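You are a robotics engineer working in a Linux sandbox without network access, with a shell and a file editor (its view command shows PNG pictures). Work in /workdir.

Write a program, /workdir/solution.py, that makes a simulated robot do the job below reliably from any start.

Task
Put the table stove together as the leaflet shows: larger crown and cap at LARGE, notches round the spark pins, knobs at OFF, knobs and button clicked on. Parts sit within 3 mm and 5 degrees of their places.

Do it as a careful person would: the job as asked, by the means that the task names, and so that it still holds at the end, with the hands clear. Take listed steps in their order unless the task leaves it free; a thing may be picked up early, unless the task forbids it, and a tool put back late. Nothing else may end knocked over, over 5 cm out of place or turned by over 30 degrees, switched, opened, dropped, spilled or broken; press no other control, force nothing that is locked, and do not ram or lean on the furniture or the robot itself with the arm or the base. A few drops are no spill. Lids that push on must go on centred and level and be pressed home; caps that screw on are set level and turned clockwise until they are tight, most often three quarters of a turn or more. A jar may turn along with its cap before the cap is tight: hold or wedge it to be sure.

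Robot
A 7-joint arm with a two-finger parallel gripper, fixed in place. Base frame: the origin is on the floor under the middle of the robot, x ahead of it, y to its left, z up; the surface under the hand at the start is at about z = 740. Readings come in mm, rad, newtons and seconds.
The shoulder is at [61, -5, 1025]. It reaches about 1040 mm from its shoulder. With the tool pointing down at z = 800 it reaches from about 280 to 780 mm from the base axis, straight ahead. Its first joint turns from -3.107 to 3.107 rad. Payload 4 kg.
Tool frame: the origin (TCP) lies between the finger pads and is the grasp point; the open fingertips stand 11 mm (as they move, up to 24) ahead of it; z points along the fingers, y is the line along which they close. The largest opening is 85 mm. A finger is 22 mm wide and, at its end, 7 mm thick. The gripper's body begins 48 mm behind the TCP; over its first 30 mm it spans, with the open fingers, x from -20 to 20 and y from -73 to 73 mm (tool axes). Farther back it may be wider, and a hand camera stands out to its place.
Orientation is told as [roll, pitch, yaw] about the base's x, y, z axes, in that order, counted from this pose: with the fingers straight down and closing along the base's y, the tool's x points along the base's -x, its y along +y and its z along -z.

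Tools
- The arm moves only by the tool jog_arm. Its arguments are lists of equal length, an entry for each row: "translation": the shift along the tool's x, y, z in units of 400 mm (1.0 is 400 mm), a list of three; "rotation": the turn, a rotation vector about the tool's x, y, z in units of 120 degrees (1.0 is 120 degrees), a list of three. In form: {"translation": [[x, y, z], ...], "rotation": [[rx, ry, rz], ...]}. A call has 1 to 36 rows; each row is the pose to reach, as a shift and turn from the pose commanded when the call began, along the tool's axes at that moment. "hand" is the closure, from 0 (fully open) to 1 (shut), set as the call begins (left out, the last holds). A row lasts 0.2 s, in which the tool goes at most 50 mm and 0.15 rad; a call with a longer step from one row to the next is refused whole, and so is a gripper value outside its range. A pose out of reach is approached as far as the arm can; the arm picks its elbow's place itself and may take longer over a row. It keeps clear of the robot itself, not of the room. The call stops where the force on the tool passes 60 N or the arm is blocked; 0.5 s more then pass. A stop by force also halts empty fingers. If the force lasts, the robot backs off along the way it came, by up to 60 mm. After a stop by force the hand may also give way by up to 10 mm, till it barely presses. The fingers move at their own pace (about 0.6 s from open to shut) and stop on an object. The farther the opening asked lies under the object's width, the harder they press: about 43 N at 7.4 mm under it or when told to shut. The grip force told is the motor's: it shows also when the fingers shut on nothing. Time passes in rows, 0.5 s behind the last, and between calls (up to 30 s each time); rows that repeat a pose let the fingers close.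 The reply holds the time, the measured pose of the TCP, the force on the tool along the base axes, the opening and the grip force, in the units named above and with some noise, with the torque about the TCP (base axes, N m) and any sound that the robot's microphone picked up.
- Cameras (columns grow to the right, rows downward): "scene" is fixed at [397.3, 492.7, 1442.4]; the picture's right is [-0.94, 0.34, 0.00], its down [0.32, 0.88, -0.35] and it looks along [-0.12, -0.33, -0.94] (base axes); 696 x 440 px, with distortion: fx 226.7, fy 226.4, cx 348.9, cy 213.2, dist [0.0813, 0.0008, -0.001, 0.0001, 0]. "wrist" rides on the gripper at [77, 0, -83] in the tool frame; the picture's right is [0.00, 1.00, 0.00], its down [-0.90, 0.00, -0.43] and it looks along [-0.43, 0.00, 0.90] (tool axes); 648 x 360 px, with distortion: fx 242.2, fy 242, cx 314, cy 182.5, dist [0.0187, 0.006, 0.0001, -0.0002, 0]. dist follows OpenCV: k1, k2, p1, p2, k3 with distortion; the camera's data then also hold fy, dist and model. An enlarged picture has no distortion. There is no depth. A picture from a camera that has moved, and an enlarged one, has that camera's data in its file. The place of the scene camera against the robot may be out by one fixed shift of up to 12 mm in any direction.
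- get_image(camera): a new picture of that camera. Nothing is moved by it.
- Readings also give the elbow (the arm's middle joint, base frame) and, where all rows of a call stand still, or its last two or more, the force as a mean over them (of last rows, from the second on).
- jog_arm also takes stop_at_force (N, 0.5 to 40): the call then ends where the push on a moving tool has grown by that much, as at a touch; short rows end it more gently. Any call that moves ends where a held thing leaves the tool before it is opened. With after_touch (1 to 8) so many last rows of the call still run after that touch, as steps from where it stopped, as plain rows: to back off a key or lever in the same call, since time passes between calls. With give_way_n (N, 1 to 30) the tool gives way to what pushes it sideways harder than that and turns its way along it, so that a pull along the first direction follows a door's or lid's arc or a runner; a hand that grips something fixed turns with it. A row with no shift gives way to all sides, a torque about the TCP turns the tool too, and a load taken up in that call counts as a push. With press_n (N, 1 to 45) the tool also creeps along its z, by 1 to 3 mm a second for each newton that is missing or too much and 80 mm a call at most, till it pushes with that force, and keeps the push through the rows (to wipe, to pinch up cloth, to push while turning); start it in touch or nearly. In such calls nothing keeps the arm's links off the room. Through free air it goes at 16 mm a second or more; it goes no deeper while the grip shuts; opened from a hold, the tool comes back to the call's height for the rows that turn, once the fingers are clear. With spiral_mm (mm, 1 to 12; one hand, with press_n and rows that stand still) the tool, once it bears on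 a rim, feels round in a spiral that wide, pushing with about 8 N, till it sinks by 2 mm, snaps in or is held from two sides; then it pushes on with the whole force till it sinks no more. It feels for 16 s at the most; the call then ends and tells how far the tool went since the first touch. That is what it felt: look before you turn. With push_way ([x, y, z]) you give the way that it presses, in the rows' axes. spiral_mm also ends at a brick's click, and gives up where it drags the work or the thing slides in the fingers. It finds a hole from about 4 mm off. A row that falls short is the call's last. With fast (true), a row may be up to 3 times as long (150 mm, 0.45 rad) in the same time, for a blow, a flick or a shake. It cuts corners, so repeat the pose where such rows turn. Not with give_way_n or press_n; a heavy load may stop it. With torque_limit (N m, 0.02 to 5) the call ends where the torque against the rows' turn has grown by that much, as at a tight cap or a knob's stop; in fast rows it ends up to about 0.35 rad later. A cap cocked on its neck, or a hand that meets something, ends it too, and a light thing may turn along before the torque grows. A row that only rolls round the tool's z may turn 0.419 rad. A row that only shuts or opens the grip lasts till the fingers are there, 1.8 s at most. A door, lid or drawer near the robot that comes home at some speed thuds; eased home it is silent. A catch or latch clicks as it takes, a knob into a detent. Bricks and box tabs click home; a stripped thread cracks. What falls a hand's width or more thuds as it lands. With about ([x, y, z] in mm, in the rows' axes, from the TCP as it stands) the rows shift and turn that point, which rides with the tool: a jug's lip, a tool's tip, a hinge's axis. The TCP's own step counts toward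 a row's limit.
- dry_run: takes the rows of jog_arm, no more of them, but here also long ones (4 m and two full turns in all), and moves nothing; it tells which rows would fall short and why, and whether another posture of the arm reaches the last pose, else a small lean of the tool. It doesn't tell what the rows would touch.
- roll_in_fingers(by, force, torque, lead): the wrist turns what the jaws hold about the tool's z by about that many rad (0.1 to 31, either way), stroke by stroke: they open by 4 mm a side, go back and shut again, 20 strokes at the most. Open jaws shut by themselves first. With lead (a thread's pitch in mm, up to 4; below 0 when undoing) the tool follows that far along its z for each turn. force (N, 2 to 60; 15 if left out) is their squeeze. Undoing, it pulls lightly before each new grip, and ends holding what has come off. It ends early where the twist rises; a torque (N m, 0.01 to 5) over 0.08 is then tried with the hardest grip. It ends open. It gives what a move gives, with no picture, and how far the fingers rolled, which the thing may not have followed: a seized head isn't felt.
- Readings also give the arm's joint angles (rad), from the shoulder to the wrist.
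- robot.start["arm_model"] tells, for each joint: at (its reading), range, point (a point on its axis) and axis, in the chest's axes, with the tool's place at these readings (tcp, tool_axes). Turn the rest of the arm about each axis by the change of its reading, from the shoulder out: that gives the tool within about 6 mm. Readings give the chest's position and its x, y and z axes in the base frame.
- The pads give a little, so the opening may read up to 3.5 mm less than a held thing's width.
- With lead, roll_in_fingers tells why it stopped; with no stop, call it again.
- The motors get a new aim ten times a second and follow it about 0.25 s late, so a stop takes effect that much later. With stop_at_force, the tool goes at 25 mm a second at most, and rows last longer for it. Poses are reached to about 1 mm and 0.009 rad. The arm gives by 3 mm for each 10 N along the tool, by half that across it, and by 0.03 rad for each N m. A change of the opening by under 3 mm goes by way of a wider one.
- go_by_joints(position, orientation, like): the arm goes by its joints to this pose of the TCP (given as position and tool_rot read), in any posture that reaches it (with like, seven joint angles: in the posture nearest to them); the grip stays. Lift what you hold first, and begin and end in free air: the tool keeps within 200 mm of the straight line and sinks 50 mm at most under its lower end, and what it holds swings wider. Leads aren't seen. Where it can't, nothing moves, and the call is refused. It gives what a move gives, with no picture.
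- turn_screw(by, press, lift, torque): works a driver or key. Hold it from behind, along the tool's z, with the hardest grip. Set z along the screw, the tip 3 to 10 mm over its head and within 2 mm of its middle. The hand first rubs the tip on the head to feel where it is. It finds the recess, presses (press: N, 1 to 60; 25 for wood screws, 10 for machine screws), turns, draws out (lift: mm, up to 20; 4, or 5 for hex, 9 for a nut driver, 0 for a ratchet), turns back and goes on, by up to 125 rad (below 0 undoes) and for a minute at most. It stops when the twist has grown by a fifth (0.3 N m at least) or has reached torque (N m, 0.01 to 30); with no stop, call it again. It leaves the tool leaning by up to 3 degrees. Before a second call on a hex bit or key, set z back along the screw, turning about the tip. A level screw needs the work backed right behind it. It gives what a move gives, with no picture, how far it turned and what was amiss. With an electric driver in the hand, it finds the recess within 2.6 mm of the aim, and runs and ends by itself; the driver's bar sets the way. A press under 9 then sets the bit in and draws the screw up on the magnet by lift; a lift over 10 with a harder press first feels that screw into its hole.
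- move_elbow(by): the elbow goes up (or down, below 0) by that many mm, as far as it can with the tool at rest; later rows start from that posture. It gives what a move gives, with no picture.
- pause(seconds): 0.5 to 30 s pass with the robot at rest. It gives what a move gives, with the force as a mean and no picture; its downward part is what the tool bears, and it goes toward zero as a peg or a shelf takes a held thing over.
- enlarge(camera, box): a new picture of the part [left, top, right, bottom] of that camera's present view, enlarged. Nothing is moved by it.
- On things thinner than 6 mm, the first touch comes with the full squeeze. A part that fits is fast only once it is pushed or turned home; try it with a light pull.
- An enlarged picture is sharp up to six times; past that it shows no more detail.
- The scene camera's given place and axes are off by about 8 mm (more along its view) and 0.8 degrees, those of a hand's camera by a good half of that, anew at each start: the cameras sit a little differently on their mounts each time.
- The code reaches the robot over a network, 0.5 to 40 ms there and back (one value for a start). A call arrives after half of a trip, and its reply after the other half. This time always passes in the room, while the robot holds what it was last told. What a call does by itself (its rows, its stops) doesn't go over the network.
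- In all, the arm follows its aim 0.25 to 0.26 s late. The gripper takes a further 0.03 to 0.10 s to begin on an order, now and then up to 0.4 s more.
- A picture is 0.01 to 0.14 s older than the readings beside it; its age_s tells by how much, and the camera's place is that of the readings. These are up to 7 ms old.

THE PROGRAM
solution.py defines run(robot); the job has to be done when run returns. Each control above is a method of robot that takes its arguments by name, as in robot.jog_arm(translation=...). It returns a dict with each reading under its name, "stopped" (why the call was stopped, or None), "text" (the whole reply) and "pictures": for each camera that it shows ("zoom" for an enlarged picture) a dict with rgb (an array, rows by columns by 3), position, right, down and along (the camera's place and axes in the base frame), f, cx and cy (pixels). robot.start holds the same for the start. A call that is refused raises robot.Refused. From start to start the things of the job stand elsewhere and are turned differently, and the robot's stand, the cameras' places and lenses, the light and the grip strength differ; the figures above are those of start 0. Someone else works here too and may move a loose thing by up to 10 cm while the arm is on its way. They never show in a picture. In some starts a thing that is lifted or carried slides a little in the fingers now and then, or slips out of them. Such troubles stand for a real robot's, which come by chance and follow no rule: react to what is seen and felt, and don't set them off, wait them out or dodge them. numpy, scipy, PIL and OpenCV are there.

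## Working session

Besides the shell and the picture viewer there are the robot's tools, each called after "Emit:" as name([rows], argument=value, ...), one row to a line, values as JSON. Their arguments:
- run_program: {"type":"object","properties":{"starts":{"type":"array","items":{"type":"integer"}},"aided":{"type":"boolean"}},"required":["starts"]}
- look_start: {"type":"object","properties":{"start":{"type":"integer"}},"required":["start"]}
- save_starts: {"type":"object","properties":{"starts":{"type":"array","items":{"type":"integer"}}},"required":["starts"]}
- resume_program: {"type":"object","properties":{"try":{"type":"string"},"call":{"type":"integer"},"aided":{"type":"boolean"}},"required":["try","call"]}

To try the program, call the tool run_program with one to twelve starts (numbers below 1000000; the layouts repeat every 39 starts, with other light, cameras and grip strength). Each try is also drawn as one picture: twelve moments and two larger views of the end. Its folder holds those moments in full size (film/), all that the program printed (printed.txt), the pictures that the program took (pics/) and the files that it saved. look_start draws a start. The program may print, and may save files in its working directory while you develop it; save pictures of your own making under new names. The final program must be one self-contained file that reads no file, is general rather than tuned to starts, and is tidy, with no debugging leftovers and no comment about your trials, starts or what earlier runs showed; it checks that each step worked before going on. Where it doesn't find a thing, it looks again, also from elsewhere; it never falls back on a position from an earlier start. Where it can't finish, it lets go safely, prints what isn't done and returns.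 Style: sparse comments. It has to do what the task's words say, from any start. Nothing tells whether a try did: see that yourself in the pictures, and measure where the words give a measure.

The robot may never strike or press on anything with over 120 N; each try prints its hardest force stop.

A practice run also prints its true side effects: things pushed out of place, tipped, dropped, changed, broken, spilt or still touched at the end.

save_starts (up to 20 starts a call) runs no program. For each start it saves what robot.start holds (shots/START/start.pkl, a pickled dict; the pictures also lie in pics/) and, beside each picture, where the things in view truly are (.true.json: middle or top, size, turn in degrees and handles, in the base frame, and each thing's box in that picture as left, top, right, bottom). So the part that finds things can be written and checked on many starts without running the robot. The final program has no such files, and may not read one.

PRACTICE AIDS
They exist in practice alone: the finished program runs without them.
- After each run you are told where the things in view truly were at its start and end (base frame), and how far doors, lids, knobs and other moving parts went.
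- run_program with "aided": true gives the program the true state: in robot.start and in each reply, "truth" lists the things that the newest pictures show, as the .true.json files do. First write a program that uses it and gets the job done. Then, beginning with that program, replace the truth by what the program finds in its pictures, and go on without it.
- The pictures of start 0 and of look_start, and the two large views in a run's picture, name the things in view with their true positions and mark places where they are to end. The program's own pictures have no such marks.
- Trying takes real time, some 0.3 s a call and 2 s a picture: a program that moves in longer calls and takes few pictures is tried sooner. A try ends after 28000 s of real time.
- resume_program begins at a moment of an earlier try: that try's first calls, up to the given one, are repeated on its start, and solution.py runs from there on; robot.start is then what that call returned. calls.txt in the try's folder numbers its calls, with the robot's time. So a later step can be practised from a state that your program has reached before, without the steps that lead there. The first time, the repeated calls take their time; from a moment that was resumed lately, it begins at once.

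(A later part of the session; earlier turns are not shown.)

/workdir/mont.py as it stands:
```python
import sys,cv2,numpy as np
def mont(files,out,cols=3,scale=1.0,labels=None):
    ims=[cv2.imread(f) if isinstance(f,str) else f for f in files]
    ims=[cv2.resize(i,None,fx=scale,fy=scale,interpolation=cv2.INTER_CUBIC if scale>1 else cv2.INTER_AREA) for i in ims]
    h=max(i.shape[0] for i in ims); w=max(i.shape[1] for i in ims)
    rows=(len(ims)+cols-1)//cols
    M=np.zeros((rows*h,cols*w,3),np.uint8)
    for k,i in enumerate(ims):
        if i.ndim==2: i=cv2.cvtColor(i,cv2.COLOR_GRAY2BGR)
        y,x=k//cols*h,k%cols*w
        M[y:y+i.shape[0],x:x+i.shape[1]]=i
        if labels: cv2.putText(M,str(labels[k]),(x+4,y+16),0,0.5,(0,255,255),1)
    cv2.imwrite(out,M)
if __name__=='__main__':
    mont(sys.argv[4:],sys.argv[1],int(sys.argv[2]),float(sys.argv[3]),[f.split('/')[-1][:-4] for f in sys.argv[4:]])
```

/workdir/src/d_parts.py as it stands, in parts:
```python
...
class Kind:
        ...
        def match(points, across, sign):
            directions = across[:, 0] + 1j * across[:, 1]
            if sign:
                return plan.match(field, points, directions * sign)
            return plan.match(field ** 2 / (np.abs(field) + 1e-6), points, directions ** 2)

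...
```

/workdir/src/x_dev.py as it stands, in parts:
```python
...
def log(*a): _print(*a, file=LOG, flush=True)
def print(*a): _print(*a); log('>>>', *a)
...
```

```bash
cd /workdir; grep -n 'recognise<examine knob score\|pick<fill knob score' runs/042_start168/log.txt | cut -c1-190 | head -14; grep -n -B14 'DROP knob from' runs/042_start168/log.txt | cut -c1-190; echo; grep -n 'drip pan' runs/042_start168/log.txt | grep -v '>>> search' | cut -c1-190 | head -70
```

```text
17:29 recognise<examine knob score 0.91 sight 1.00 swell -0.2 [ 0.3 -1.4 -1.9 -0.2  0.  -2.1] [ 268.2 -108.1  740.2] lean 0.1 TRUE d=[ 1.1 -0.1  0.7] yaw 1 tilt 0
23:37 recognise<examine knob score 0.87 sight 1.00 swell -0.1 [-0.3  0.2 -0.7  0.7  1.5 -1.7] [328.8 428.8 742.7] lean 5.7 TRUE d=[ 0.5  0.  -0.9] yaw 6 tilt 0
101:97 recognise<examine knob score 0.87 sight 1.00 swell -0.1 [ 1.1  1.2 -1.7  0.4 -0.2  0.5] [ 267.5 -108.4  740. ] lean 0.2 TRUE d=[ 0.5 -0.3  0.5] yaw -0 tilt 0
545:436 recognise<examine knob score 1.00 sight 1.00 swell 0.1 [-0.2 -0.9 -0.2 -4.2  0.6 -7.1] [328.7 430.3 743.6] lean 0.5 TRUE d=[0.7 0.4 0.1] yaw 0 tilt 0
555:444 pick<fill knob score 0.91 sight 0.50 swell 0.5 [-0.1  0.1  0.1 -0.3 -0.   0. ] [328.3 430.2 744.1] lean 0.3 TRUE d=[ 0.3  0.2 -0.4] yaw -0 tilt 0
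556:444 pick<fill knob score 0.91 sight 0.50 swell 0.5 [ 0.   0.   0.1 -0.1  0.  -0.1] [328.3 430.2 744.2] lean 0.3 TRUE d=[ 0.3  0.2 -0.3] yaw -1 tilt 0
557:444 pick<fill knob score 0.95 sight 0.50 swell 0.5 [ 0.3  0.   0.3 -0.   1.2 -0.1] [328.3 430.2 744.4] lean 1.2 TRUE d=[ 0.1  0.1 -0.1] yaw -1 tilt 0
558:444 pick<fill knob score 0.91 sight 0.50 swell 0.5 [ 0.   0.   0.  -0.1  0.  -0.1] [328.3 430.2 744.2] lean 0.3 TRUE d=[ 0.3  0.2 -0.3] yaw -1 tilt 0
573:456 recognise<examine knob score 0.92 sight 1.00 swell 0.1 [ 0.1 -0.1 -0.2 -0.1 -0.3 -0.3] [ 267.5 -108.   739.4] lean 0.1 TRUE d=[ 0.5  0.1 -0.1] yaw 1 tilt 0
582:463 pick<fill knob score 0.82 sight 0.75 swell -0.1 [-1.1 -0.  -0.3  0.3 -0.1 -0. ] [ 267.6 -107.9  739.6] lean 0.3 TRUE d=[0.5 0.  0.1] yaw 1 tilt 0
583:463 pick<fill knob score 0.81 sight 0.75 swell -0.1 [-0.1 -0.  -0.1  0.  -0.  -0.1] [ 267.5 -107.9  739.5] lean 0.3 TRUE d=[ 0.4  0.1 -0. ] yaw 1 tilt 0
584:463 pick<fill knob score 0.82 sight 0.75 swell -0.1 [-0.1 -0.  -0.1  0.1 -0.2 -0.1] [ 267.5 -107.9  739.5] lean 0.5 TRUE d=[0.4 0.1 0. ] yaw 0 tilt 0
585:463 pick<fill knob score 0.81 sight 0.75 swell -0.1 [-0.1 -0.  -0.1  0.  -0.  -0.1] [ 267.5 -107.9  739.5] lean 0.3 TRUE d=[0.4 0.1 0. ] yaw 1 tilt 0
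683:533 recognise<examine knob score 0.98 sight 1.00 swell 0.3 [ 0.  -0.1 -0.5 -0.3 -0.  -0.9] [ 511.2 -330.5  743.3] lean 0.1 TRUE d=[ 0.2 -0.5 -0.2] yaw -0 tilt 0
557-444 pick<fill knob score 0.95 sight 0.50 swell 0.5 [ 0.3  0.   0.3 -0.   1.2 -0.1] [328.3 430.2 744.4] lean 1.2 TRUE d=[ 0.1  0.1 -0.1] yaw -1 tilt 0
558-444 pick<fill knob score 0.91 sight 0.50 swell 0.5 [ 0.   0.   0.  -0.1  0.  -0.1] [328.3 430.2 744.2] lean 0.3 TRUE d=[ 0.3  0.2 -0.3] yaw -1 tilt 0
559-  445 jog {'translation': 2} [328.4 429.8 815.1] [ 0.58  0.87 -0.76  1.58  0.69  0.97  1.84] [-0.2 -0.2 -0.1] 9.1 24.9 
560-low way [40, 40, 40, 40, 40, 40, 40, 40, 40, 40, 40, 40, 40, 44, 50, 55, 60, 65, 65, 65, 65, 69, 69, 69, 69, 69, 69, 15, 20, 25, 31, 36, 38, 38, 38, 38, 38, 38, 38, 40, 45, 50, 55, 61, 6
561-  446 jog {'translation': 2} [329.1 430.3 824.9] [ 0.57  0.86 -0.77  1.57  0.68  0.99  1.85] [0.8 0.  0.4] 9.1 24.8 
562-  447 jog {'translation': 17} [341.  283.  857.4] [ 0.55  0.49 -0.32  1.94  0.22  0.74  0.43] [ 0.6 -0.5 -0.2] 8.8 24.4 
563-  448 jog {'translation': 13} [349.1 184.2 873.7] [ 0.57  0.33  0.01  2.1  -0.02  0.7  -0.5 ] [-0.3 -0.8 -0.8] 8.8 24.8 
564-  449 jog {'translation': 4, 'hand': 0.6058823529411765} [348.9 184.5 873.9] [ 0.57  0.33  0.01  2.1  -0.02  0.7  -0.5 ] [ 0.2  0.4 -0.1] 34.0 0.2 
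565-  450 jog {'translation': 2} [348.5 184.3 898.9] [ 0.57  0.28  0.01  2.07 -0.01  0.79 -0.5 ] [-0.6  0.2  0.2] 34.0 0.1 
566-  451 jog {'translation': 4, 'hand': 1.0} [348.5 184.3 898.9] [ 0.57  0.28  0.01  2.07 -0.01  0.79 -0.5 ] [-0.6 -1.2  0.4] 0.0 20.2 
567->>> Trying again: DROP.
568-  452 jog {'translation': 2} [348.4 184.1 919.2] [ 0.57  0.24  0.01  2.04 -0.01  0.86 -0.51] [-0.3 -0.9  0.7] 0.0 19.4 
569-  453 jog {'translation': 6} [ 341.   179.1 1018.9] [ 0.51  0.15 -0.07  1.79  0.01  1.27 -0.02] [-0.8  0.3 -0.1] 0.0 19.1 
570->>> search knob level
571:>>> DROP knob from [-110. -107.   38.] to [-110. -108.   19.] tilt 0 call 454

16:28 recognise<examine drip pan score 1.00 sight 1.00 swell -0.0 [ 0.   0.   0.  -0.  -0.1 -0.4] [ 360.8 -379.1  745.3] lean 0.4 TRUE d=[ 0.8 -0.1  1.3] yaw -0 tilt 0
20:34 recognise<examine drip pan score 1.00 sight 0.85 swell -0.1 [-0. -0.  0.  0.  0. -0.] [362.7 547.2 745.4] lean 0.1 TRUE d=[ 0.7 -0.8  1.4] yaw -0 tilt 0
30:45 recognise<examine drip pan score 1.00 sight 1.00 swell -0.1 [-0.  -0.  -0.   0.1  0.   0.1] [362.7 547.6 745. ] lean 0.6 TRUE d=[ 0.7 -0.5  1. ] yaw 0 tilt 0
33:48 measure<approach drip pan score 0.95 sight 1.00 swell -0.1 [ 0.3 -0.1 -0.1 -0.7 -0.5  0. ] [363.  547.5 744.8] lean 0.3 TRUE d=[ 1.  -0.5  0.8] yaw -0 tilt 0
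34:48 measure<approach drip pan score 0.93 sight 0.92 swell -0.3 [0. 0. 0. 0. 0. 0.] [363.  547.5 744.8] lean 0.3 TRUE d=[ 1.  -0.5  0.8] yaw -0 tilt 0
35:48 measure<approach drip pan score 0.95 sight 0.92 swell -0.3 [-0.1  0.   0.6 -0.   0.   0. ] [362.9 547.5 744.5] lean 0.0 TRUE d=[ 0.9 -0.5  0.5] yaw -0 tilt 0
39:52 pick<fill drip pan score 0.91 sight 0.73 swell -0.4 [-0.  -0.7  0.1 -0.2  0.1  0. ] [363.8 547.2 744.7] lean 0.3 TRUE d=[0.8 0.2 0.7] yaw 0 tilt 0
40:52 pick<fill drip pan score 0.90 sight 0.73 swell -0.4 [ 0. -0.  0. -0. -0. -0.] [363.8 547.2 744.8] lean 0.3 TRUE d=[0.8 0.2 0.8] yaw 0 tilt 0
41:52 pick<fill drip pan score 0.90 sight 0.73 swell -0.4 [ 0.  -0.   0.1 -0.  -0.  -0. ] [363.8 547.2 744.8] lean 0.3 TRUE d=[0.8 0.2 0.8] yaw -0 tilt 0
42:52 pick<fill drip pan score 0.90 sight 0.73 swell -0.4 [ 0.  -0.   0.1 -0.  -0.  -0. ] [363.9 547.2 744.8] lean 0.3 TRUE d=[0.8 0.2 0.8] yaw -0 tilt 0
48:57 check_load<g drip pan score 0.52 sight 0.75 swell -0.4 [ 0.2 -0.2 -0.6 -1.   0.  -0. ] [477.1 188.7 827.7] lean 1.3 TRUE d=[ 1.1 -0.1  0.7] yaw -0 tilt 2
49:57 check_load<g drip pan score 0.92 sight 0.74 swell -0.4 [-0.  -0.1 -0.4 -1.3  1.2 -0. ] [476.8 188.9 827.7] lean 1.9 TRUE d=[0.9 0.  0.7] yaw -0 tilt 2
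50:57 check_load<g drip pan score 0.54 sight 0.74 swell -0.4 [ 0.4 -0.4  0.2 -1.1  0.  -0. ] [477.3 188.4 828.5] lean 1.3 TRUE d=[ 1.3 -0.4  1.5] yaw -0 tilt 2
51:slide drip pan [ 0.  -0.3 -1.6 -1.8  0.1 -0. ] 3.7
54:down drip pan [-0.3 -0.1  1.  -0.1  0.1 -0.2] True [-0.4  0.2 -0.3]
55:home drip pan True [-0.3 -0.1  1.  -0.1  0.1 -0.2] []
58:62 looks_seated<is_seated drip pan score 0.77 sight 0.88 swell -0.1 [ 0.1  0.3  0.8 -0.  -0.1 -0. ] [476.  189.2 795.6] lean 0.1 TRUE d=[ 1.  -0.8  0.6] yaw -0 tilt 0
59:seated drip pan
62:65 recognise<examine drip pan score 1.00 sight 1.00 swell 0.0 [ 0.  -0.   0.  -0.1 -0.1 -0.1] [ 360.7 -379.   744.9] lean 0.7 TRUE d=[0.7 0.  0.9] yaw 0 tilt 0
65:68 measure<approach drip pan score 0.89 sight 1.00 swell -0.1 [ 0.3 -0.1 -0.1  0.6  0.1 -0. ] [ 361.  -379.2  744.8] lean 0.2 TRUE d=[ 1.  -0.2  0.8] yaw -0 tilt 0
66:68 measure<approach drip pan score 0.80 sight 0.93 swell -0.2 [ 0. -0.  0. -0.  0. -0.] [ 361.  -379.2  744.8] lean 0.2 TRUE d=[ 1.  -0.2  0.8] yaw -0 tilt 0
67:68 measure<approach drip pan score 0.82 sight 0.93 swell -0.1 [-0.1 -0.   0.8 -0.   0.  -0. ] [ 360.9 -379.2  744.6] lean 0.0 TRUE d=[ 0.9 -0.2  0.6] yaw -0 tilt 0
71:72 pick<fill drip pan score 0.78 sight 0.74 swell -0.4 [-0.2  0.1  0.1  0.1 -0.  -0. ] [ 361.7 -379.1  744.6] lean 0.1 TRUE d=[ 0.7 -0.1  0.6] yaw -0 tilt 0
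72:72 pick<fill drip pan score 0.78 sight 0.74 swell -0.4 [ 0.  0.  0.  0. -0. -0.] [ 361.7 -379.1  744.6] lean 0.1 TRUE d=[ 0.7 -0.1  0.6] yaw 0 tilt 0
73:72 pick<fill drip pan score 0.78 sight 0.74 swell -0.4 [ 0.   0.   0.1  0.  -0.  -0. ] [ 361.7 -379.1  744.7] lean 0.2 TRUE d=[ 0.7 -0.1  0.7] yaw -0 tilt 0
74:72 pick<fill drip pan score 0.78 sight 0.74 swell -0.4 [ 0.  0.  0.  0. -0. -0.] [ 361.7 -379.1  744.6] lean 0.1 TRUE d=[ 0.7 -0.1  0.6] yaw 0 tilt 0
85:82 stray1 drip pan score 0.00 sight 1.00 swell 0.3 [ 0.6 -0.7 -1.2  4.7  1.3 -0. ] [483.5 -30.6 792.6] lean 5.7 TRUE d=[ 35.8 129.3  12.5] yaw 0 tilt 45
89:>>> DROP drip pan from [222. -23.  28.] to [238. -23.  -8.] tilt 45 call 84
92:88 stray1 drip pan score 0.00 sight 1.00 swell 0.4 [-0.3 -0.9 -1.5  5.7 -0.4  0. ] [483.8 -31.3 792.3] lean 6.8 TRUE d=[ 36.  128.7  12.2] yaw 0 tilt 45
98:94 stray1 drip pan score 0.00 sight 1.00 swell -0.2 [ 0.4  0.4 -0.4  1.7 -1.2  0.1] [ 449.1 -155.4  775.7] lean 22.0 TRUE d=[ 2.4  2.  -4.8] yaw 0 tilt 45
110:106 stray1 drip pan score 0.00 sight 1.00 swell 0.1 [-0.3  0.  -0.5 -0.3 -0.2  0. ] [485.5 -30.3 793. ] lean 0.3 TRUE d=[ 38.5 129.8  13. ] yaw 0 tilt 45
113:109 stray1 drip pan score 0.00 sight 1.00 swell 0.1 [-0.1 -0.  -0.5 -0.  -0.   0. ] [483.5 -31.2 793.5] lean 0.4 TRUE d=[ 36.6 128.9  13.5] yaw 0 tilt 45
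118:114 stray1 drip pan score 0.73 sight 0.61 swell -0.2 [-0.  -0.  -0.  -0.1  0.1 -0.1] [ 447.3 -155.9  783.4] lean 45.1 TRUE d=[ 0.4 -0.9  1.4] yaw 0 tilt 45
123:121 stray3 drip pan score 0.34 sight 0.62 swell 0.0 [ 0.   0.   0.1  0.  -0.1  0. ] [ 446.6 -148.9  776.6] lean 21.0 TRUE d=[-0.2  8.7 -3.8] yaw -0 tilt 45
136:134 stray1 drip pan score 0.00 sight 1.00 swell 0.1 [ 0.3  0.2 -0.6  0.1 -0.2  0. ] [483.7 -31.4 793.4] lean 0.5 TRUE d=[ 36.7 128.7  13.4] yaw 0 tilt 45
137:135 stray1 drip pan score 0.58 sight 0.91 swell -0.3 [-0.  -0.  -0.   0.   0.   0.7] [ 447.5 -154.7  783.4] lean 45.1 TRUE d=[0.7 0.4 1.3] yaw 0 tilt 45
142:142 stray3 drip pan score 0.19 sight 0.74 swell -0.2 [-0.   0.   0.  -0.   0.1 -0.2] [ 447.4 -158.8  777.9] lean 12.7 TRUE d=[-0.5  2.4 -2.3] yaw -0 tilt 45
145:145 stray1 drip pan score 0.00 sight 1.00 swell 0.1 [-0.1 -0.1 -0.5  0.   0.   0. ] [483.5 -31.4 793.4] lean 0.5 TRUE d=[ 36.6 128.6  13.4] yaw -0 tilt 45
160:161 stray1 drip pan score 0.00 sight 1.00 swell 0.8 [-0.2 -0.  -3.7  0.3 -0.9  0. ] [484.3 -30.2 784.3] lean 2.4 TRUE d=[ 37.2 130.    4.3] yaw 0 tilt 45
161:162 stray1 drip pan score 0.60 sight 1.00 swell -0.5 [-0. -0. -0. -0. -0.  0.] [ 447.1 -154.3  784.3] lean 45.1 TRUE d=[0.3 0.7 2.2] yaw -0 tilt 45
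166:169 stray3 drip pan score 0.75 sight 0.65 swell -0.2 [-0. -0. -0.  0. -0.  0.] [ 446.7 -155.3  783.2] lean 45.2 TRUE d=[-0.1 -0.3  1.2] yaw 0 tilt 45
170:172 measure<approach drip pan score 0.74 sight 1.00 swell -0.2 [ 0.5 -0.2 -0.2 -0.  -0.  -0. ] [ 447.3 -155.3  783. ] lean 45.2 TRUE d=[ 0.4 -0.2  1. ] yaw -0 tilt 45
171:172 measure<approach drip pan score 0.71 sight 1.00 swell -0.2 [ 0.  0.  0. -0.  0. -0.] [ 447.3 -155.3  783. ] lean 45.2 TRUE d=[ 0.5 -0.2  1. ] yaw 0 tilt 45
175:176 pick<fill drip pan score 0.68 sight 0.74 swell -0.5 [-0.2 -0.1 -0.4 -0.2 -0.1 -0. ] [ 447.7 -155.1  782.8] lean 45.0 TRUE d=[ 0.9 -0.1 -0.3] yaw 0 tilt 45
176:176 pick<fill drip pan score 0.69 sight 0.75 swell -0.5 [-0.1 -0.1 -0.3 -0.2  0.  -0. ] [ 447.6 -155.   782.6] lean 44.9 TRUE d=[ 0.8  0.1 -0.4] yaw 0 tilt 45
177:176 pick<fill drip pan score 0.68 sight 0.75 swell -0.5 [-0.1 -0.1 -0.3 -0.2  0.  -0. ] [ 447.6 -155.   782.6] lean 44.9 TRUE d=[ 0.8  0.1 -0.4] yaw -0 tilt 45
178:176 pick<fill drip pan score 0.68 sight 0.74 swell -0.5 [-0.1 -0.1 -0.3 -0.1  0.  -0. ] [ 447.6 -155.   782.6] lean 44.9 TRUE d=[ 0.8  0.  -0.4] yaw -0 tilt 45
184:181 check_load<g drip pan score 0.85 sight 0.75 swell -0.5 [-0.   0.1  0.4  1.5  0.  -0. ] [484.6 -30.2 827.2] lean 1.3 TRUE d=[0.7 0.7 0.2] yaw 0 tilt 1
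185:181 check_load<g drip pan score 0.85 sight 0.75 swell -0.5 [-0.   0.1  0.4  1.5  0.  -0. ] [484.6 -30.2 827.2] lean 1.3 TRUE d=[0.7 0.6 0.2] yaw -0 tilt 1
186:181 check_load<g drip pan score 0.86 sight 0.75 swell -0.5 [-0.   0.1  0.3  1.5  0.   0. ] [484.6 -30.2 827.2] lean 1.2 TRUE d=[0.7 0.6 0.2] yaw -0 tilt 1
187:slide drip pan [ 0.2  0.2 -1.   1.  -1.2  0. ] 4.8
190:down drip pan [-0.2  0.2  1.3  0.1 -0.1 -0.1] True [-0.1  0.1  0. ]
191:home drip pan True [-0.2  0.2  1.3  0.1 -0.1 -0.1] []
194:186 looks_seated<is_seated drip pan score 0.72 sight 0.92 swell 0.1 [-0.1  0.5  0.6  0.1  0.   0. ] [484.9 -30.4 795.4] lean 0.1 TRUE d=[0.9 0.6 0.4] yaw -0 tilt 0
195:seated drip pan
```

```bash
cd /workdir; awk '/DROP spark button from/{f=1} f' runs/042_start171/log.txt | grep -v '^low way' | cut -c1-200 | head -48; echo ======; grep -n 'knob score\|>>>' runs/042_start175/log.txt | awk -F: '$1>0' | grep -A28 -m1 'DROP knob bezel from \[216' | tail -20 | cut -c1-200
```

```text
>>> DROP spark button from [  63. -110.   44.] to [  58. -109.    8.] tilt 0 call 586
  587 jog {'translation': 12} [298.6 196.  913.7] [ 0.92  0.13  0.27  2.22 -0.06  0.71  0.07] [ 0.1 -0.1  0.5] 0.0 30.1 
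  589 jog {'translation': 12} [340.8 223.9 924.4] [0.95 0.38 0.13 1.86 0.2  1.08 0.84] [0.8 0.  0.6] 0.0 31.0 
  591 jog {'translation': 18} [334.4 231.2 925.1] [ 0.92  0.42  0.54  1.85 -0.42  1.19 -0.49] [-0.3  0.1  0.5] 0.0 30.1 
  592 jog {'translation': 2} [334.5 231.4 924.8] [ 0.92  0.41  0.56  1.87 -0.45  1.17 -0.56] [-0.3  0.2  0.1] 0.0 30.4 
593 stray3 spark button score 0.93 sight 1.00 swell -0.3 [-0.   0.  -0.   0.1  0.  -0.3] [340.1 229.8 794.8] lean 0.4 TRUE d=[ 1.1  0.8 -0.4] yaw 0 tilt 0
  594 jog {'translation': 4, 'hand': 0.6470588235294117} [334.6 231.6 924.9] [ 0.92  0.41  0.56  1.87 -0.45  1.17 -0.56] [1.  0.7 0.3] 30.0 0.1 
  595 jog {'translation': 5} [340.5 229.2 873.1] [ 1.06  0.39  0.5   2.06 -0.28  0.76 -0.42] [ 0.9  0.1 -0.4] 30.0 0.0 
596 measure<approach spark button score 0.90 sight 1.00 swell -0.3 [-0.2 -0.2 -0.1 -0.2 -0.  -0. ] [339.8 229.6 794.7] lean 0.3 TRUE d=[ 0.9  0.6 -0.5] yaw -0 tilt 0
596 measure<approach spark button score 0.83 sight 1.00 swell -0.3 [-0.  0. -0. -0. -0.  0.] [339.8 229.6 794.7] lean 0.3 TRUE d=[ 0.9  0.6 -0.5] yaw -0 tilt 0
596 measure<approach spark button score 0.84 sight 1.00 swell -0.2 [-0.1  0.  -0.  -0.  -0.   0. ] [339.7 229.6 794.5] lean 0.0 TRUE d=[ 0.7  0.6 -0.7] yaw -0 tilt 0
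  597 jog {'translation': 2} [340.4 229.5 867.1] [ 1.05  0.41  0.49  2.06 -0.29  0.74 -0.41] [-0.9 -0.1 -0.2] 30.0 0.0 
  598 jog {'translation': 9, 'stop_at_force': 4} [339.5 229.8 821.8] [ 1.    0.5   0.43  2.11 -0.36  0.6  -0.36] [0.1 0.4 0.1] 30.0 0.1 
  599 jog {'translation': 4, 'hand': 0.9411764705882353} [339.5 229.8 821.8] [ 1.    0.5   0.43  2.11 -0.36  0.6  -0.36] [ 0.2 -0.1 -0.4] 17.7 38.1 
600 pick<fill spark button score 0.31 sight 0.52 swell 0.0 [-0.6 -0.1  0.2 -0.  -0.  -0. ] [339.8 230.1 794.9] lean 0.0 TRUE d=[-0.2  0.1 -0.3] yaw -0 tilt 0
  601 jog {'translation': 4, 'hand': 0.6470588235294117} [339.5 229.8 821.9] [ 1.    0.5   0.43  2.11 -0.36  0.6  -0.36] [-0.4 -0.5 -0.1] 29.5 0.0 
>>> Trying again: the spark button is not between the fingers.
  602 jog {'translation': 2} [340.  230.  842.2] [ 1.03  0.46  0.46  2.09 -0.33  0.66 -0.39] [0.1 0.  1.2] 29.5 0.1 
  603 jog {'translation': 9} [ 333.7  224.7 1017.3] [ 1.03  0.2   0.42  1.75 -0.07  1.28  0.09] [-0.6 -0.2  0.4] 29.5 0.0 
>>> search spark button level
  605 jog {'translation': 5} [298.5 197.3 913.7] [ 1.03  0.13  0.38  2.22 -0.08  0.71  0.1 ] [-0.5 -0.3  0. ] 29.5 0.1 
  607 jog {'translation': 12} [340.7 222.6 924.1] [1.03 0.38 0.23 1.86 0.17 1.07 0.89] [0.5 0.7 0. ] 29.5 0.1 
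  609 jog {'translation': 18} [334.2 232.2 923.8] [ 0.98  0.44  0.64  1.85 -0.46  1.21 -0.44] [ 0.   0.4 -0.8] 29.5 0.1 
  610 jog {'translation': 2} [334.2 231.8 924.9] [ 0.99  0.42  0.66  1.87 -0.48  1.19 -0.52] [ 0.1  0.  -0.2] 29.5 0.1 
611 stray3 spark button score 0.92 sight 1.00 swell -0.4 [ 0.  -0.   0.1  0.  -0.   0. ] [340.  230.2 795.4] lean 0.6 TRUE d=[0.1 0.2 0.2] yaw -0 tilt 0
  612 jog {'translation': 4, 'hand': 0.6470588235294117} [334.2 231.9 924.8] [ 0.99  0.42  0.66  1.87 -0.48  1.19 -0.52] [-0.3 -0.1  0.2] 29.5 0.0 
  613 jog {'translation': 5} [340.6 230.8 873.6] [ 1.15  0.41  0.62  2.05 -0.35  0.78 -0.35] [-0.4  0.3 -0.2] 29.5 0.1 
614 measure<approach spark button score 0.90 sight 1.00 swell -0.4 [-0.1 -0.1 -0.2 -0.1 -0.  -0. ] [339.9 230.1 795.2] lean 0.5 TRUE d=[-0.   0.1  0. ] yaw -0 tilt 0
614 measure<approach spark button score 0.84 sight 1.00 swell -0.4 [-0. -0. -0. -0. -0. -0.] [339.9 230.1 795.2] lean 0.5 TRUE d=[-0.   0.1  0. ] yaw -0 tilt 0
614 measure<approach spark button score 0.85 sight 1.00 swell -0.1 [-0.3 -0.  -0.  -0.  -0.  -0. ] [339.6 230.1 794.5] lean 0.0 TRUE d=[-0.4  0.1 -0.7] yaw -0 tilt 0
  615 jog {'translation': 2} [339.6 229.8 867.6] [ 1.15  0.42  0.62  2.07 -0.35  0.76 -0.35] [ 0.5 -1.2 -0.9] 29.5 0.0 
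  616 jog {'translation': 10, 'stop_at_force': 4} [339.  229.6 822.1] [ 1.08  0.52  0.53  2.12 -0.45  0.62 -0.27] [ 0.3 -0.8  0.5] 29.5 0.1 
  617 jog {'translation': 4, 'hand': 0.9411764705882353} [338.9 229.6 822.1] [ 1.08  0.52  0.53  2.12 -0.45  0.62 -0.27] [-0.1 -1.  -0.7] 17.6 39.4 
618 pick<fill spark button score 0.33 sight 0.52 swell 0.0 [-0.8 -0.8  0.2  0.  -0.   0. ] [339.5 230.1 794.6] lean 0.0 TRUE d=[-0.5  0.1 -0.6] yaw -0 tilt 0
  619 jog {'translation': 4, 'hand': 0.6470588235294117} [338.9 229.6 822.1] [ 1.08  0.52  0.53  2.12 -0.45  0.62 -0.27] [ 0.6 -0.5  0.2] 30.6 0.0 
>>> Trying again: the spark button is not between the fingers.
  620 jog {'translation': 2} [339.  229.4 842.8] [ 1.11  0.47  0.57  2.1  -0.4   0.68 -0.31] [0.8 0.2 0. ] 30.6 0.1 
  621 jog {'translation': 9} [ 331.9  224.7 1019.2] [ 1.1   0.2   0.5   1.75 -0.09  1.29  0.12] [ 0.8 -0.2 -0.1] 30.6 0.0 
>>> search spark button level
  623 jog {'translation': 5} [298.1 197.2 912.8] [ 1.17  0.14  0.55  2.22 -0.12  0.72  0.14] [-0.3 -0.1  0.8] 30.6 0.1 
  625 jog {'translation': 12} [341.3 224.7 924.5] [1.1  0.39 0.32 1.86 0.13 1.07 0.92] [0.8 0.9 0. ] 30.6 0.1 
  627 jog {'translation': 18} [334.1 231.  923.6] [ 1.05  0.46  0.75  1.85 -0.5   1.24 -0.39] [-0.6 -0.1 -0.9] 30.6 0.1 
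  628 jog {'translation': 2} [333.5 232.6 923.7] [ 1.06  0.45  0.77  1.88 -0.53  1.21 -0.46] [-0.6  0.6 -0.1] 30.6 0.0 
629 stray3 spark button score 0.93 sight 1.00 swell -0.3 [ 0.   0.   0.   0.  -0.  -0.2] [340.1 230.1 795.1] lean 0.2 TRUE d=[ 0.1  0.1 -0.1] yaw 0 tilt 0
  630 jog {'translation': 4, 'hand': 0.6470588235294117} [333.5 232.5 923.5] [ 1.06  0.45  0.77  1.88 -0.53  1.21 -0.46] [ 0.8 -0.5 -0.5] 30.6 0.0 
  631 jog {'translation': 5} [341.1 229.6 873.1] [ 1.23  0.44  0.74  2.05 -0.41  0.8  -0.31] [ 0.5 -0.4 -0.1] 30.6 0.0 
632 measure<approach spark button score 0.91 sight 1.00 swell -0.4 [-0.2 -0.2  0.2 -0.   0.  -0. ] [339.9 229.9 795.3] lean 0.3 TRUE d=[-0.1 -0.1  0.1] yaw 0 tilt 0
632 measure<approach spark button score 0.84 sight 1.00 swell -0.3 [ 0. -0. -0.  0.  0.  0.] [339.9 229.9 795.3] lean 0.3 TRUE d=[-0.1 -0.1  0.1] yaw 0 tilt 0
======
629:>>> Trying again: the knob is not between the fingers.
632:>>> search knob level
634:482 recognise<examine knob score 0.69 sight 1.00 swell -0.1 [-0.3  0.2 -0.2  0.6  1.8  3.3] [290.4 111.8 738.1] lean 11.1 TRUE d=[-0.3 -0.4 -1.7] yaw -5 tilt 0
637:485 measure<approach knob score 0.59 sight 1.00 swell -0.0 [ 2.1  0.6  1.5  2.4 -9.1  3.9] [292.8 112.6 739.1] lean 1.7 TRUE d=[ 0.1 -0.3 -0.4] yaw -1 tilt 0
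638:485 measure<approach knob score 0.63 sight 1.00 swell 0.1 [ 0.  -0.   0.   0.  -0.   0.1] [292.8 112.6 739.1] lean 1.7 TRUE d=[ 0.2 -0.3 -0.4] yaw -1 tilt 0
639:485 measure<approach knob score 0.65 sight 1.00 swell -0.2 [ 0.7  0.  -0.2 -0.  -0.   0.1] [293.5 112.7 740. ] lean 0.0 TRUE d=[ 0.5 -0.3  0.5] yaw -1 tilt 0
642:488 measure<approach knob score 0.69 sight 1.00 swell -0.1 [-0.4  0.1 -0.5  0.4 -0.3  0.9] [293.1 112.8 739.5] lean 0.5 TRUE d=[ 0.1 -0.3 -0. ] yaw -0 tilt 0
643:488 measure<approach knob score 0.70 sight 1.00 swell -0.1 [ 0. -0.  0. -0.  0.  0.] [293.1 112.8 739.5] lean 0.5 TRUE d=[ 0.1 -0.3 -0. ] yaw 0 tilt 0
644:488 measure<approach knob score 0.70 sight 1.00 swell -0.3 [ 0.3 -0.  -0.2 -0.  -0.  -1. ] [293.4 112.8 740. ] lean 0.0 TRUE d=[ 0.4 -0.2  0.5] yaw -1 tilt 0
648:492 pick<fill knob score 0.30 sight 0.58 swell -0.0 [-0.4  1.2  0.1  0.1 -0.1 -2.5] [293.2 113.2 740.1] lean 0.4 TRUE d=[ 0.1  0.2 -0.4] yaw -3 tilt 0
650:>>> Trying again: the knob is not between the fingers.
653:>>> search knob level
655:498 recognise<examine knob score 0.71 sight 1.00 swell -0.1 [-0.5  0.4 -0.4  1.9  2.4  5.1] [290.4 112.  737.3] lean 10.8 TRUE d=[-0.3 -0.5 -2.4] yaw -4 tilt 0
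658:501 measure<approach knob score 0.52 sight 1.00 swell -0.0 [-0.1 -0.2  0.6 -0.6  0.1  0.5] [290.4 111.8 738. ] lean 11.1 TRUE d=[-0.3 -0.5 -1.8] yaw -3 tilt 0
659:501 measure<approach knob score 0.39 sight 1.00 swell -0.1 [ 0.1 -0.   0.  -0.  -0.  -0. ] [290.5 111.8 737.9] lean 11.1 TRUE d=[-0.2 -0.5 -1.8] yaw -3 tilt 0
660:>>> Trying again: the knob has moved.
663:>>> search knob level
668:511 stray3 knob score 0.82 sight 1.00 swell -0.2 [ 0. -0.  0.  0. -0.  0.] [293.2 112.8 739.4] lean 0.3 TRUE d=[ 0.2 -0.3 -0.1] yaw -0 tilt 0
671:514 measure<approach knob score 0.79 sight 1.00 swell -0.2 [-0.2  0.1  0.1 -0.   0.1  0. ] [293.  112.8 739.6] lean 0.3 TRUE d=[-0.  -0.3  0.1] yaw -0 tilt 0
672:514 measure<approach knob score 0.75 sight 1.00 swell -0.0 [ 0.   0.  -0.  -0.   0.   0.1] [293.  112.8 739.6] lean 0.3 TRUE d=[-0.  -0.3  0.1] yaw -0 tilt 0
```

```bash
cd /workdir; python3 mont.py v/m.png 3 0.8 runs/042_start171/f0600_pick.jpg runs/042_start171/f0618_pick.jpg runs/042_start171/f0614_measure.jpg runs/042_start175/f0492_pick.jpg runs/042_start175/f0501_measure.jpg runs/042_start175/f0498_recognise.jpg; cat > t68.py <<'EOF'
import glob,re,collections,numpy as np
S=collections.defaultdict(list)
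for f in sorted(glob.glob('runs/0[34]*/log.txt')):
    seen=set()
    for l in open(f):
        m=re.match(r'(\d+) pick<\S+ (.*) score (\S+) sight (\S+) .*TRUE d=\[(.*)\]',l)
        if m and m[1] not in seen:
            seen.add(m[1]); S[m[2]].append((float(m[3]),np.linalg.norm(np.array(m[5].split(),float)),f[5:17],m[1]))
for k,v in S.items():
    v.sort(); print(k,len(v),[(a,round(float(b),1),c[1:3]+c[9:],d) for a,b,c,d in v[:9]])
EOF
python3 t68.py
```

```text
drip pan 81 [(0.05, 28.1, '41160', '53'), (0.09, 59.6, '38151', '51'), (0.43, 1.6, '42175', '104'), (0.48, 2.3, '38150', '73'), (0.51, 2.5, '39150', '71'), (0.54, 1.8, '41166', '52'), (0.59, 1.3, '39151', '52'), (0.62, 0.7, '41166', '76'), (0.62, 1.5, '38151', '65')]
large crown 64 [(0.04, 457.1, '38149', '1203'), (0.08, 456.2, '38149', '1095'), (0.12, 455.5, '38149', '1169'), (0.22, 423.6, '38149', '1001'), (0.22, 455.7, '38149', '1042'), (0.34, 225.0, '34127', '283'), (0.44, 455.1, '38149', '1186'), (0.59, 1.2, '33128', '137'), (0.7, 0.7, '34127', '209')]
small crown 57 [(0.2, 57.4, '34128', '149'), (0.4, 0.6, '30124', '220'), (0.43, 1.0, '34129', '234'), (0.55, 2.3, '33127', '126'), (0.6, 0.5, '33128', '234'), (0.77, 0.9, '33127', '280'), (0.86, 0.8, '32115', '117'), (0.88, 0.2, '31115', '102'), (0.88, 0.5, '32116', '152')]
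large cap 84 [(0.01, 93.5, '39151', '297'), (0.32, 0.3, '30124', '645'), (0.32, 0.4, '33129', '197'), (0.37, 1.6, '42173', '182'), (0.37, 1.7, '42170', '170'), (0.43, 1.0, '34128', '182'), (0.45, 2.0, '34129', '274'), (0.49, 1.3, '37149', '250'), (0.5, 0.3, '37151', '165')]
pan support 61 [(0.84, 0.8, '41166', '188'), (0.84, 1.2, '32115', '203'), (0.85, 0.6, '42173', '334'), (0.86, 0.8, '42168', '326'), (0.86, 1.0, '31115', '172'), (0.86, 1.2, '41166', '208'), (0.87, 0.7, '41167', '221'), (0.87, 1.0, '31120', '156'), (0.87, 1.4, '30124', '702')]
knob bezel 65 [(0.63, 2.1, '42172', '303'), (0.66, 1.3, '42170', '480'), (0.67, 0.3, '42171', '394'), (0.71, 0.8, '42170', '441'), (0.72, 0.3, '42175', '454'), (0.74, 0.8, '42168', '365'), (0.74, 1.3, '33129', '529'), (0.76, 0.7, '30124', '736'), (0.76, 0.9, '30125', '342')]
knob 114 [(0.3, 0.5, '42175', '492'), (0.3, 0.6, '42175', '476'), (0.31, 0.8, '42175', '518'), (0.37, 0.6, '42175', '544'), (0.48, 0.7, '42171', '454'), (0.51, 0.6, '33128', '688'), (0.51, 1.2, '34126', '1515'), (0.58, 0.9, '33128', '649'), (0.59, 1.1, '42175', '582')]
spark button 61 [(0.31, 0.4, '42171', '600'), (0.33, 0.8, '42171', '618'), (0.35, 0.6, '42171', '636'), (0.37, 1.3, '42172', '540'), (0.38, 1.2, '42171', '654'), (0.48, 0.7, '42169', '634'), (0.58, 0.7, '42173', '558'), (0.63, 1.0, '33128', '809'), (0.64, 0.4, '34127', '661')]
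small cap 72 [(0.01, 74.7, '42170', '257'), (0.23, 1.6, '33128', '470'), (0.26, 4.5, '38150', '355'), (0.38, 1.7, '34129', '355'), (0.43, 1.0, '33129', '361'), (0.44, 2.5, '34128', '282'), (0.45, 0.1, '33129', '431'), (0.48, 2.9, '37149', '326'), (0.49, 0.3, '37149', '350')]
```

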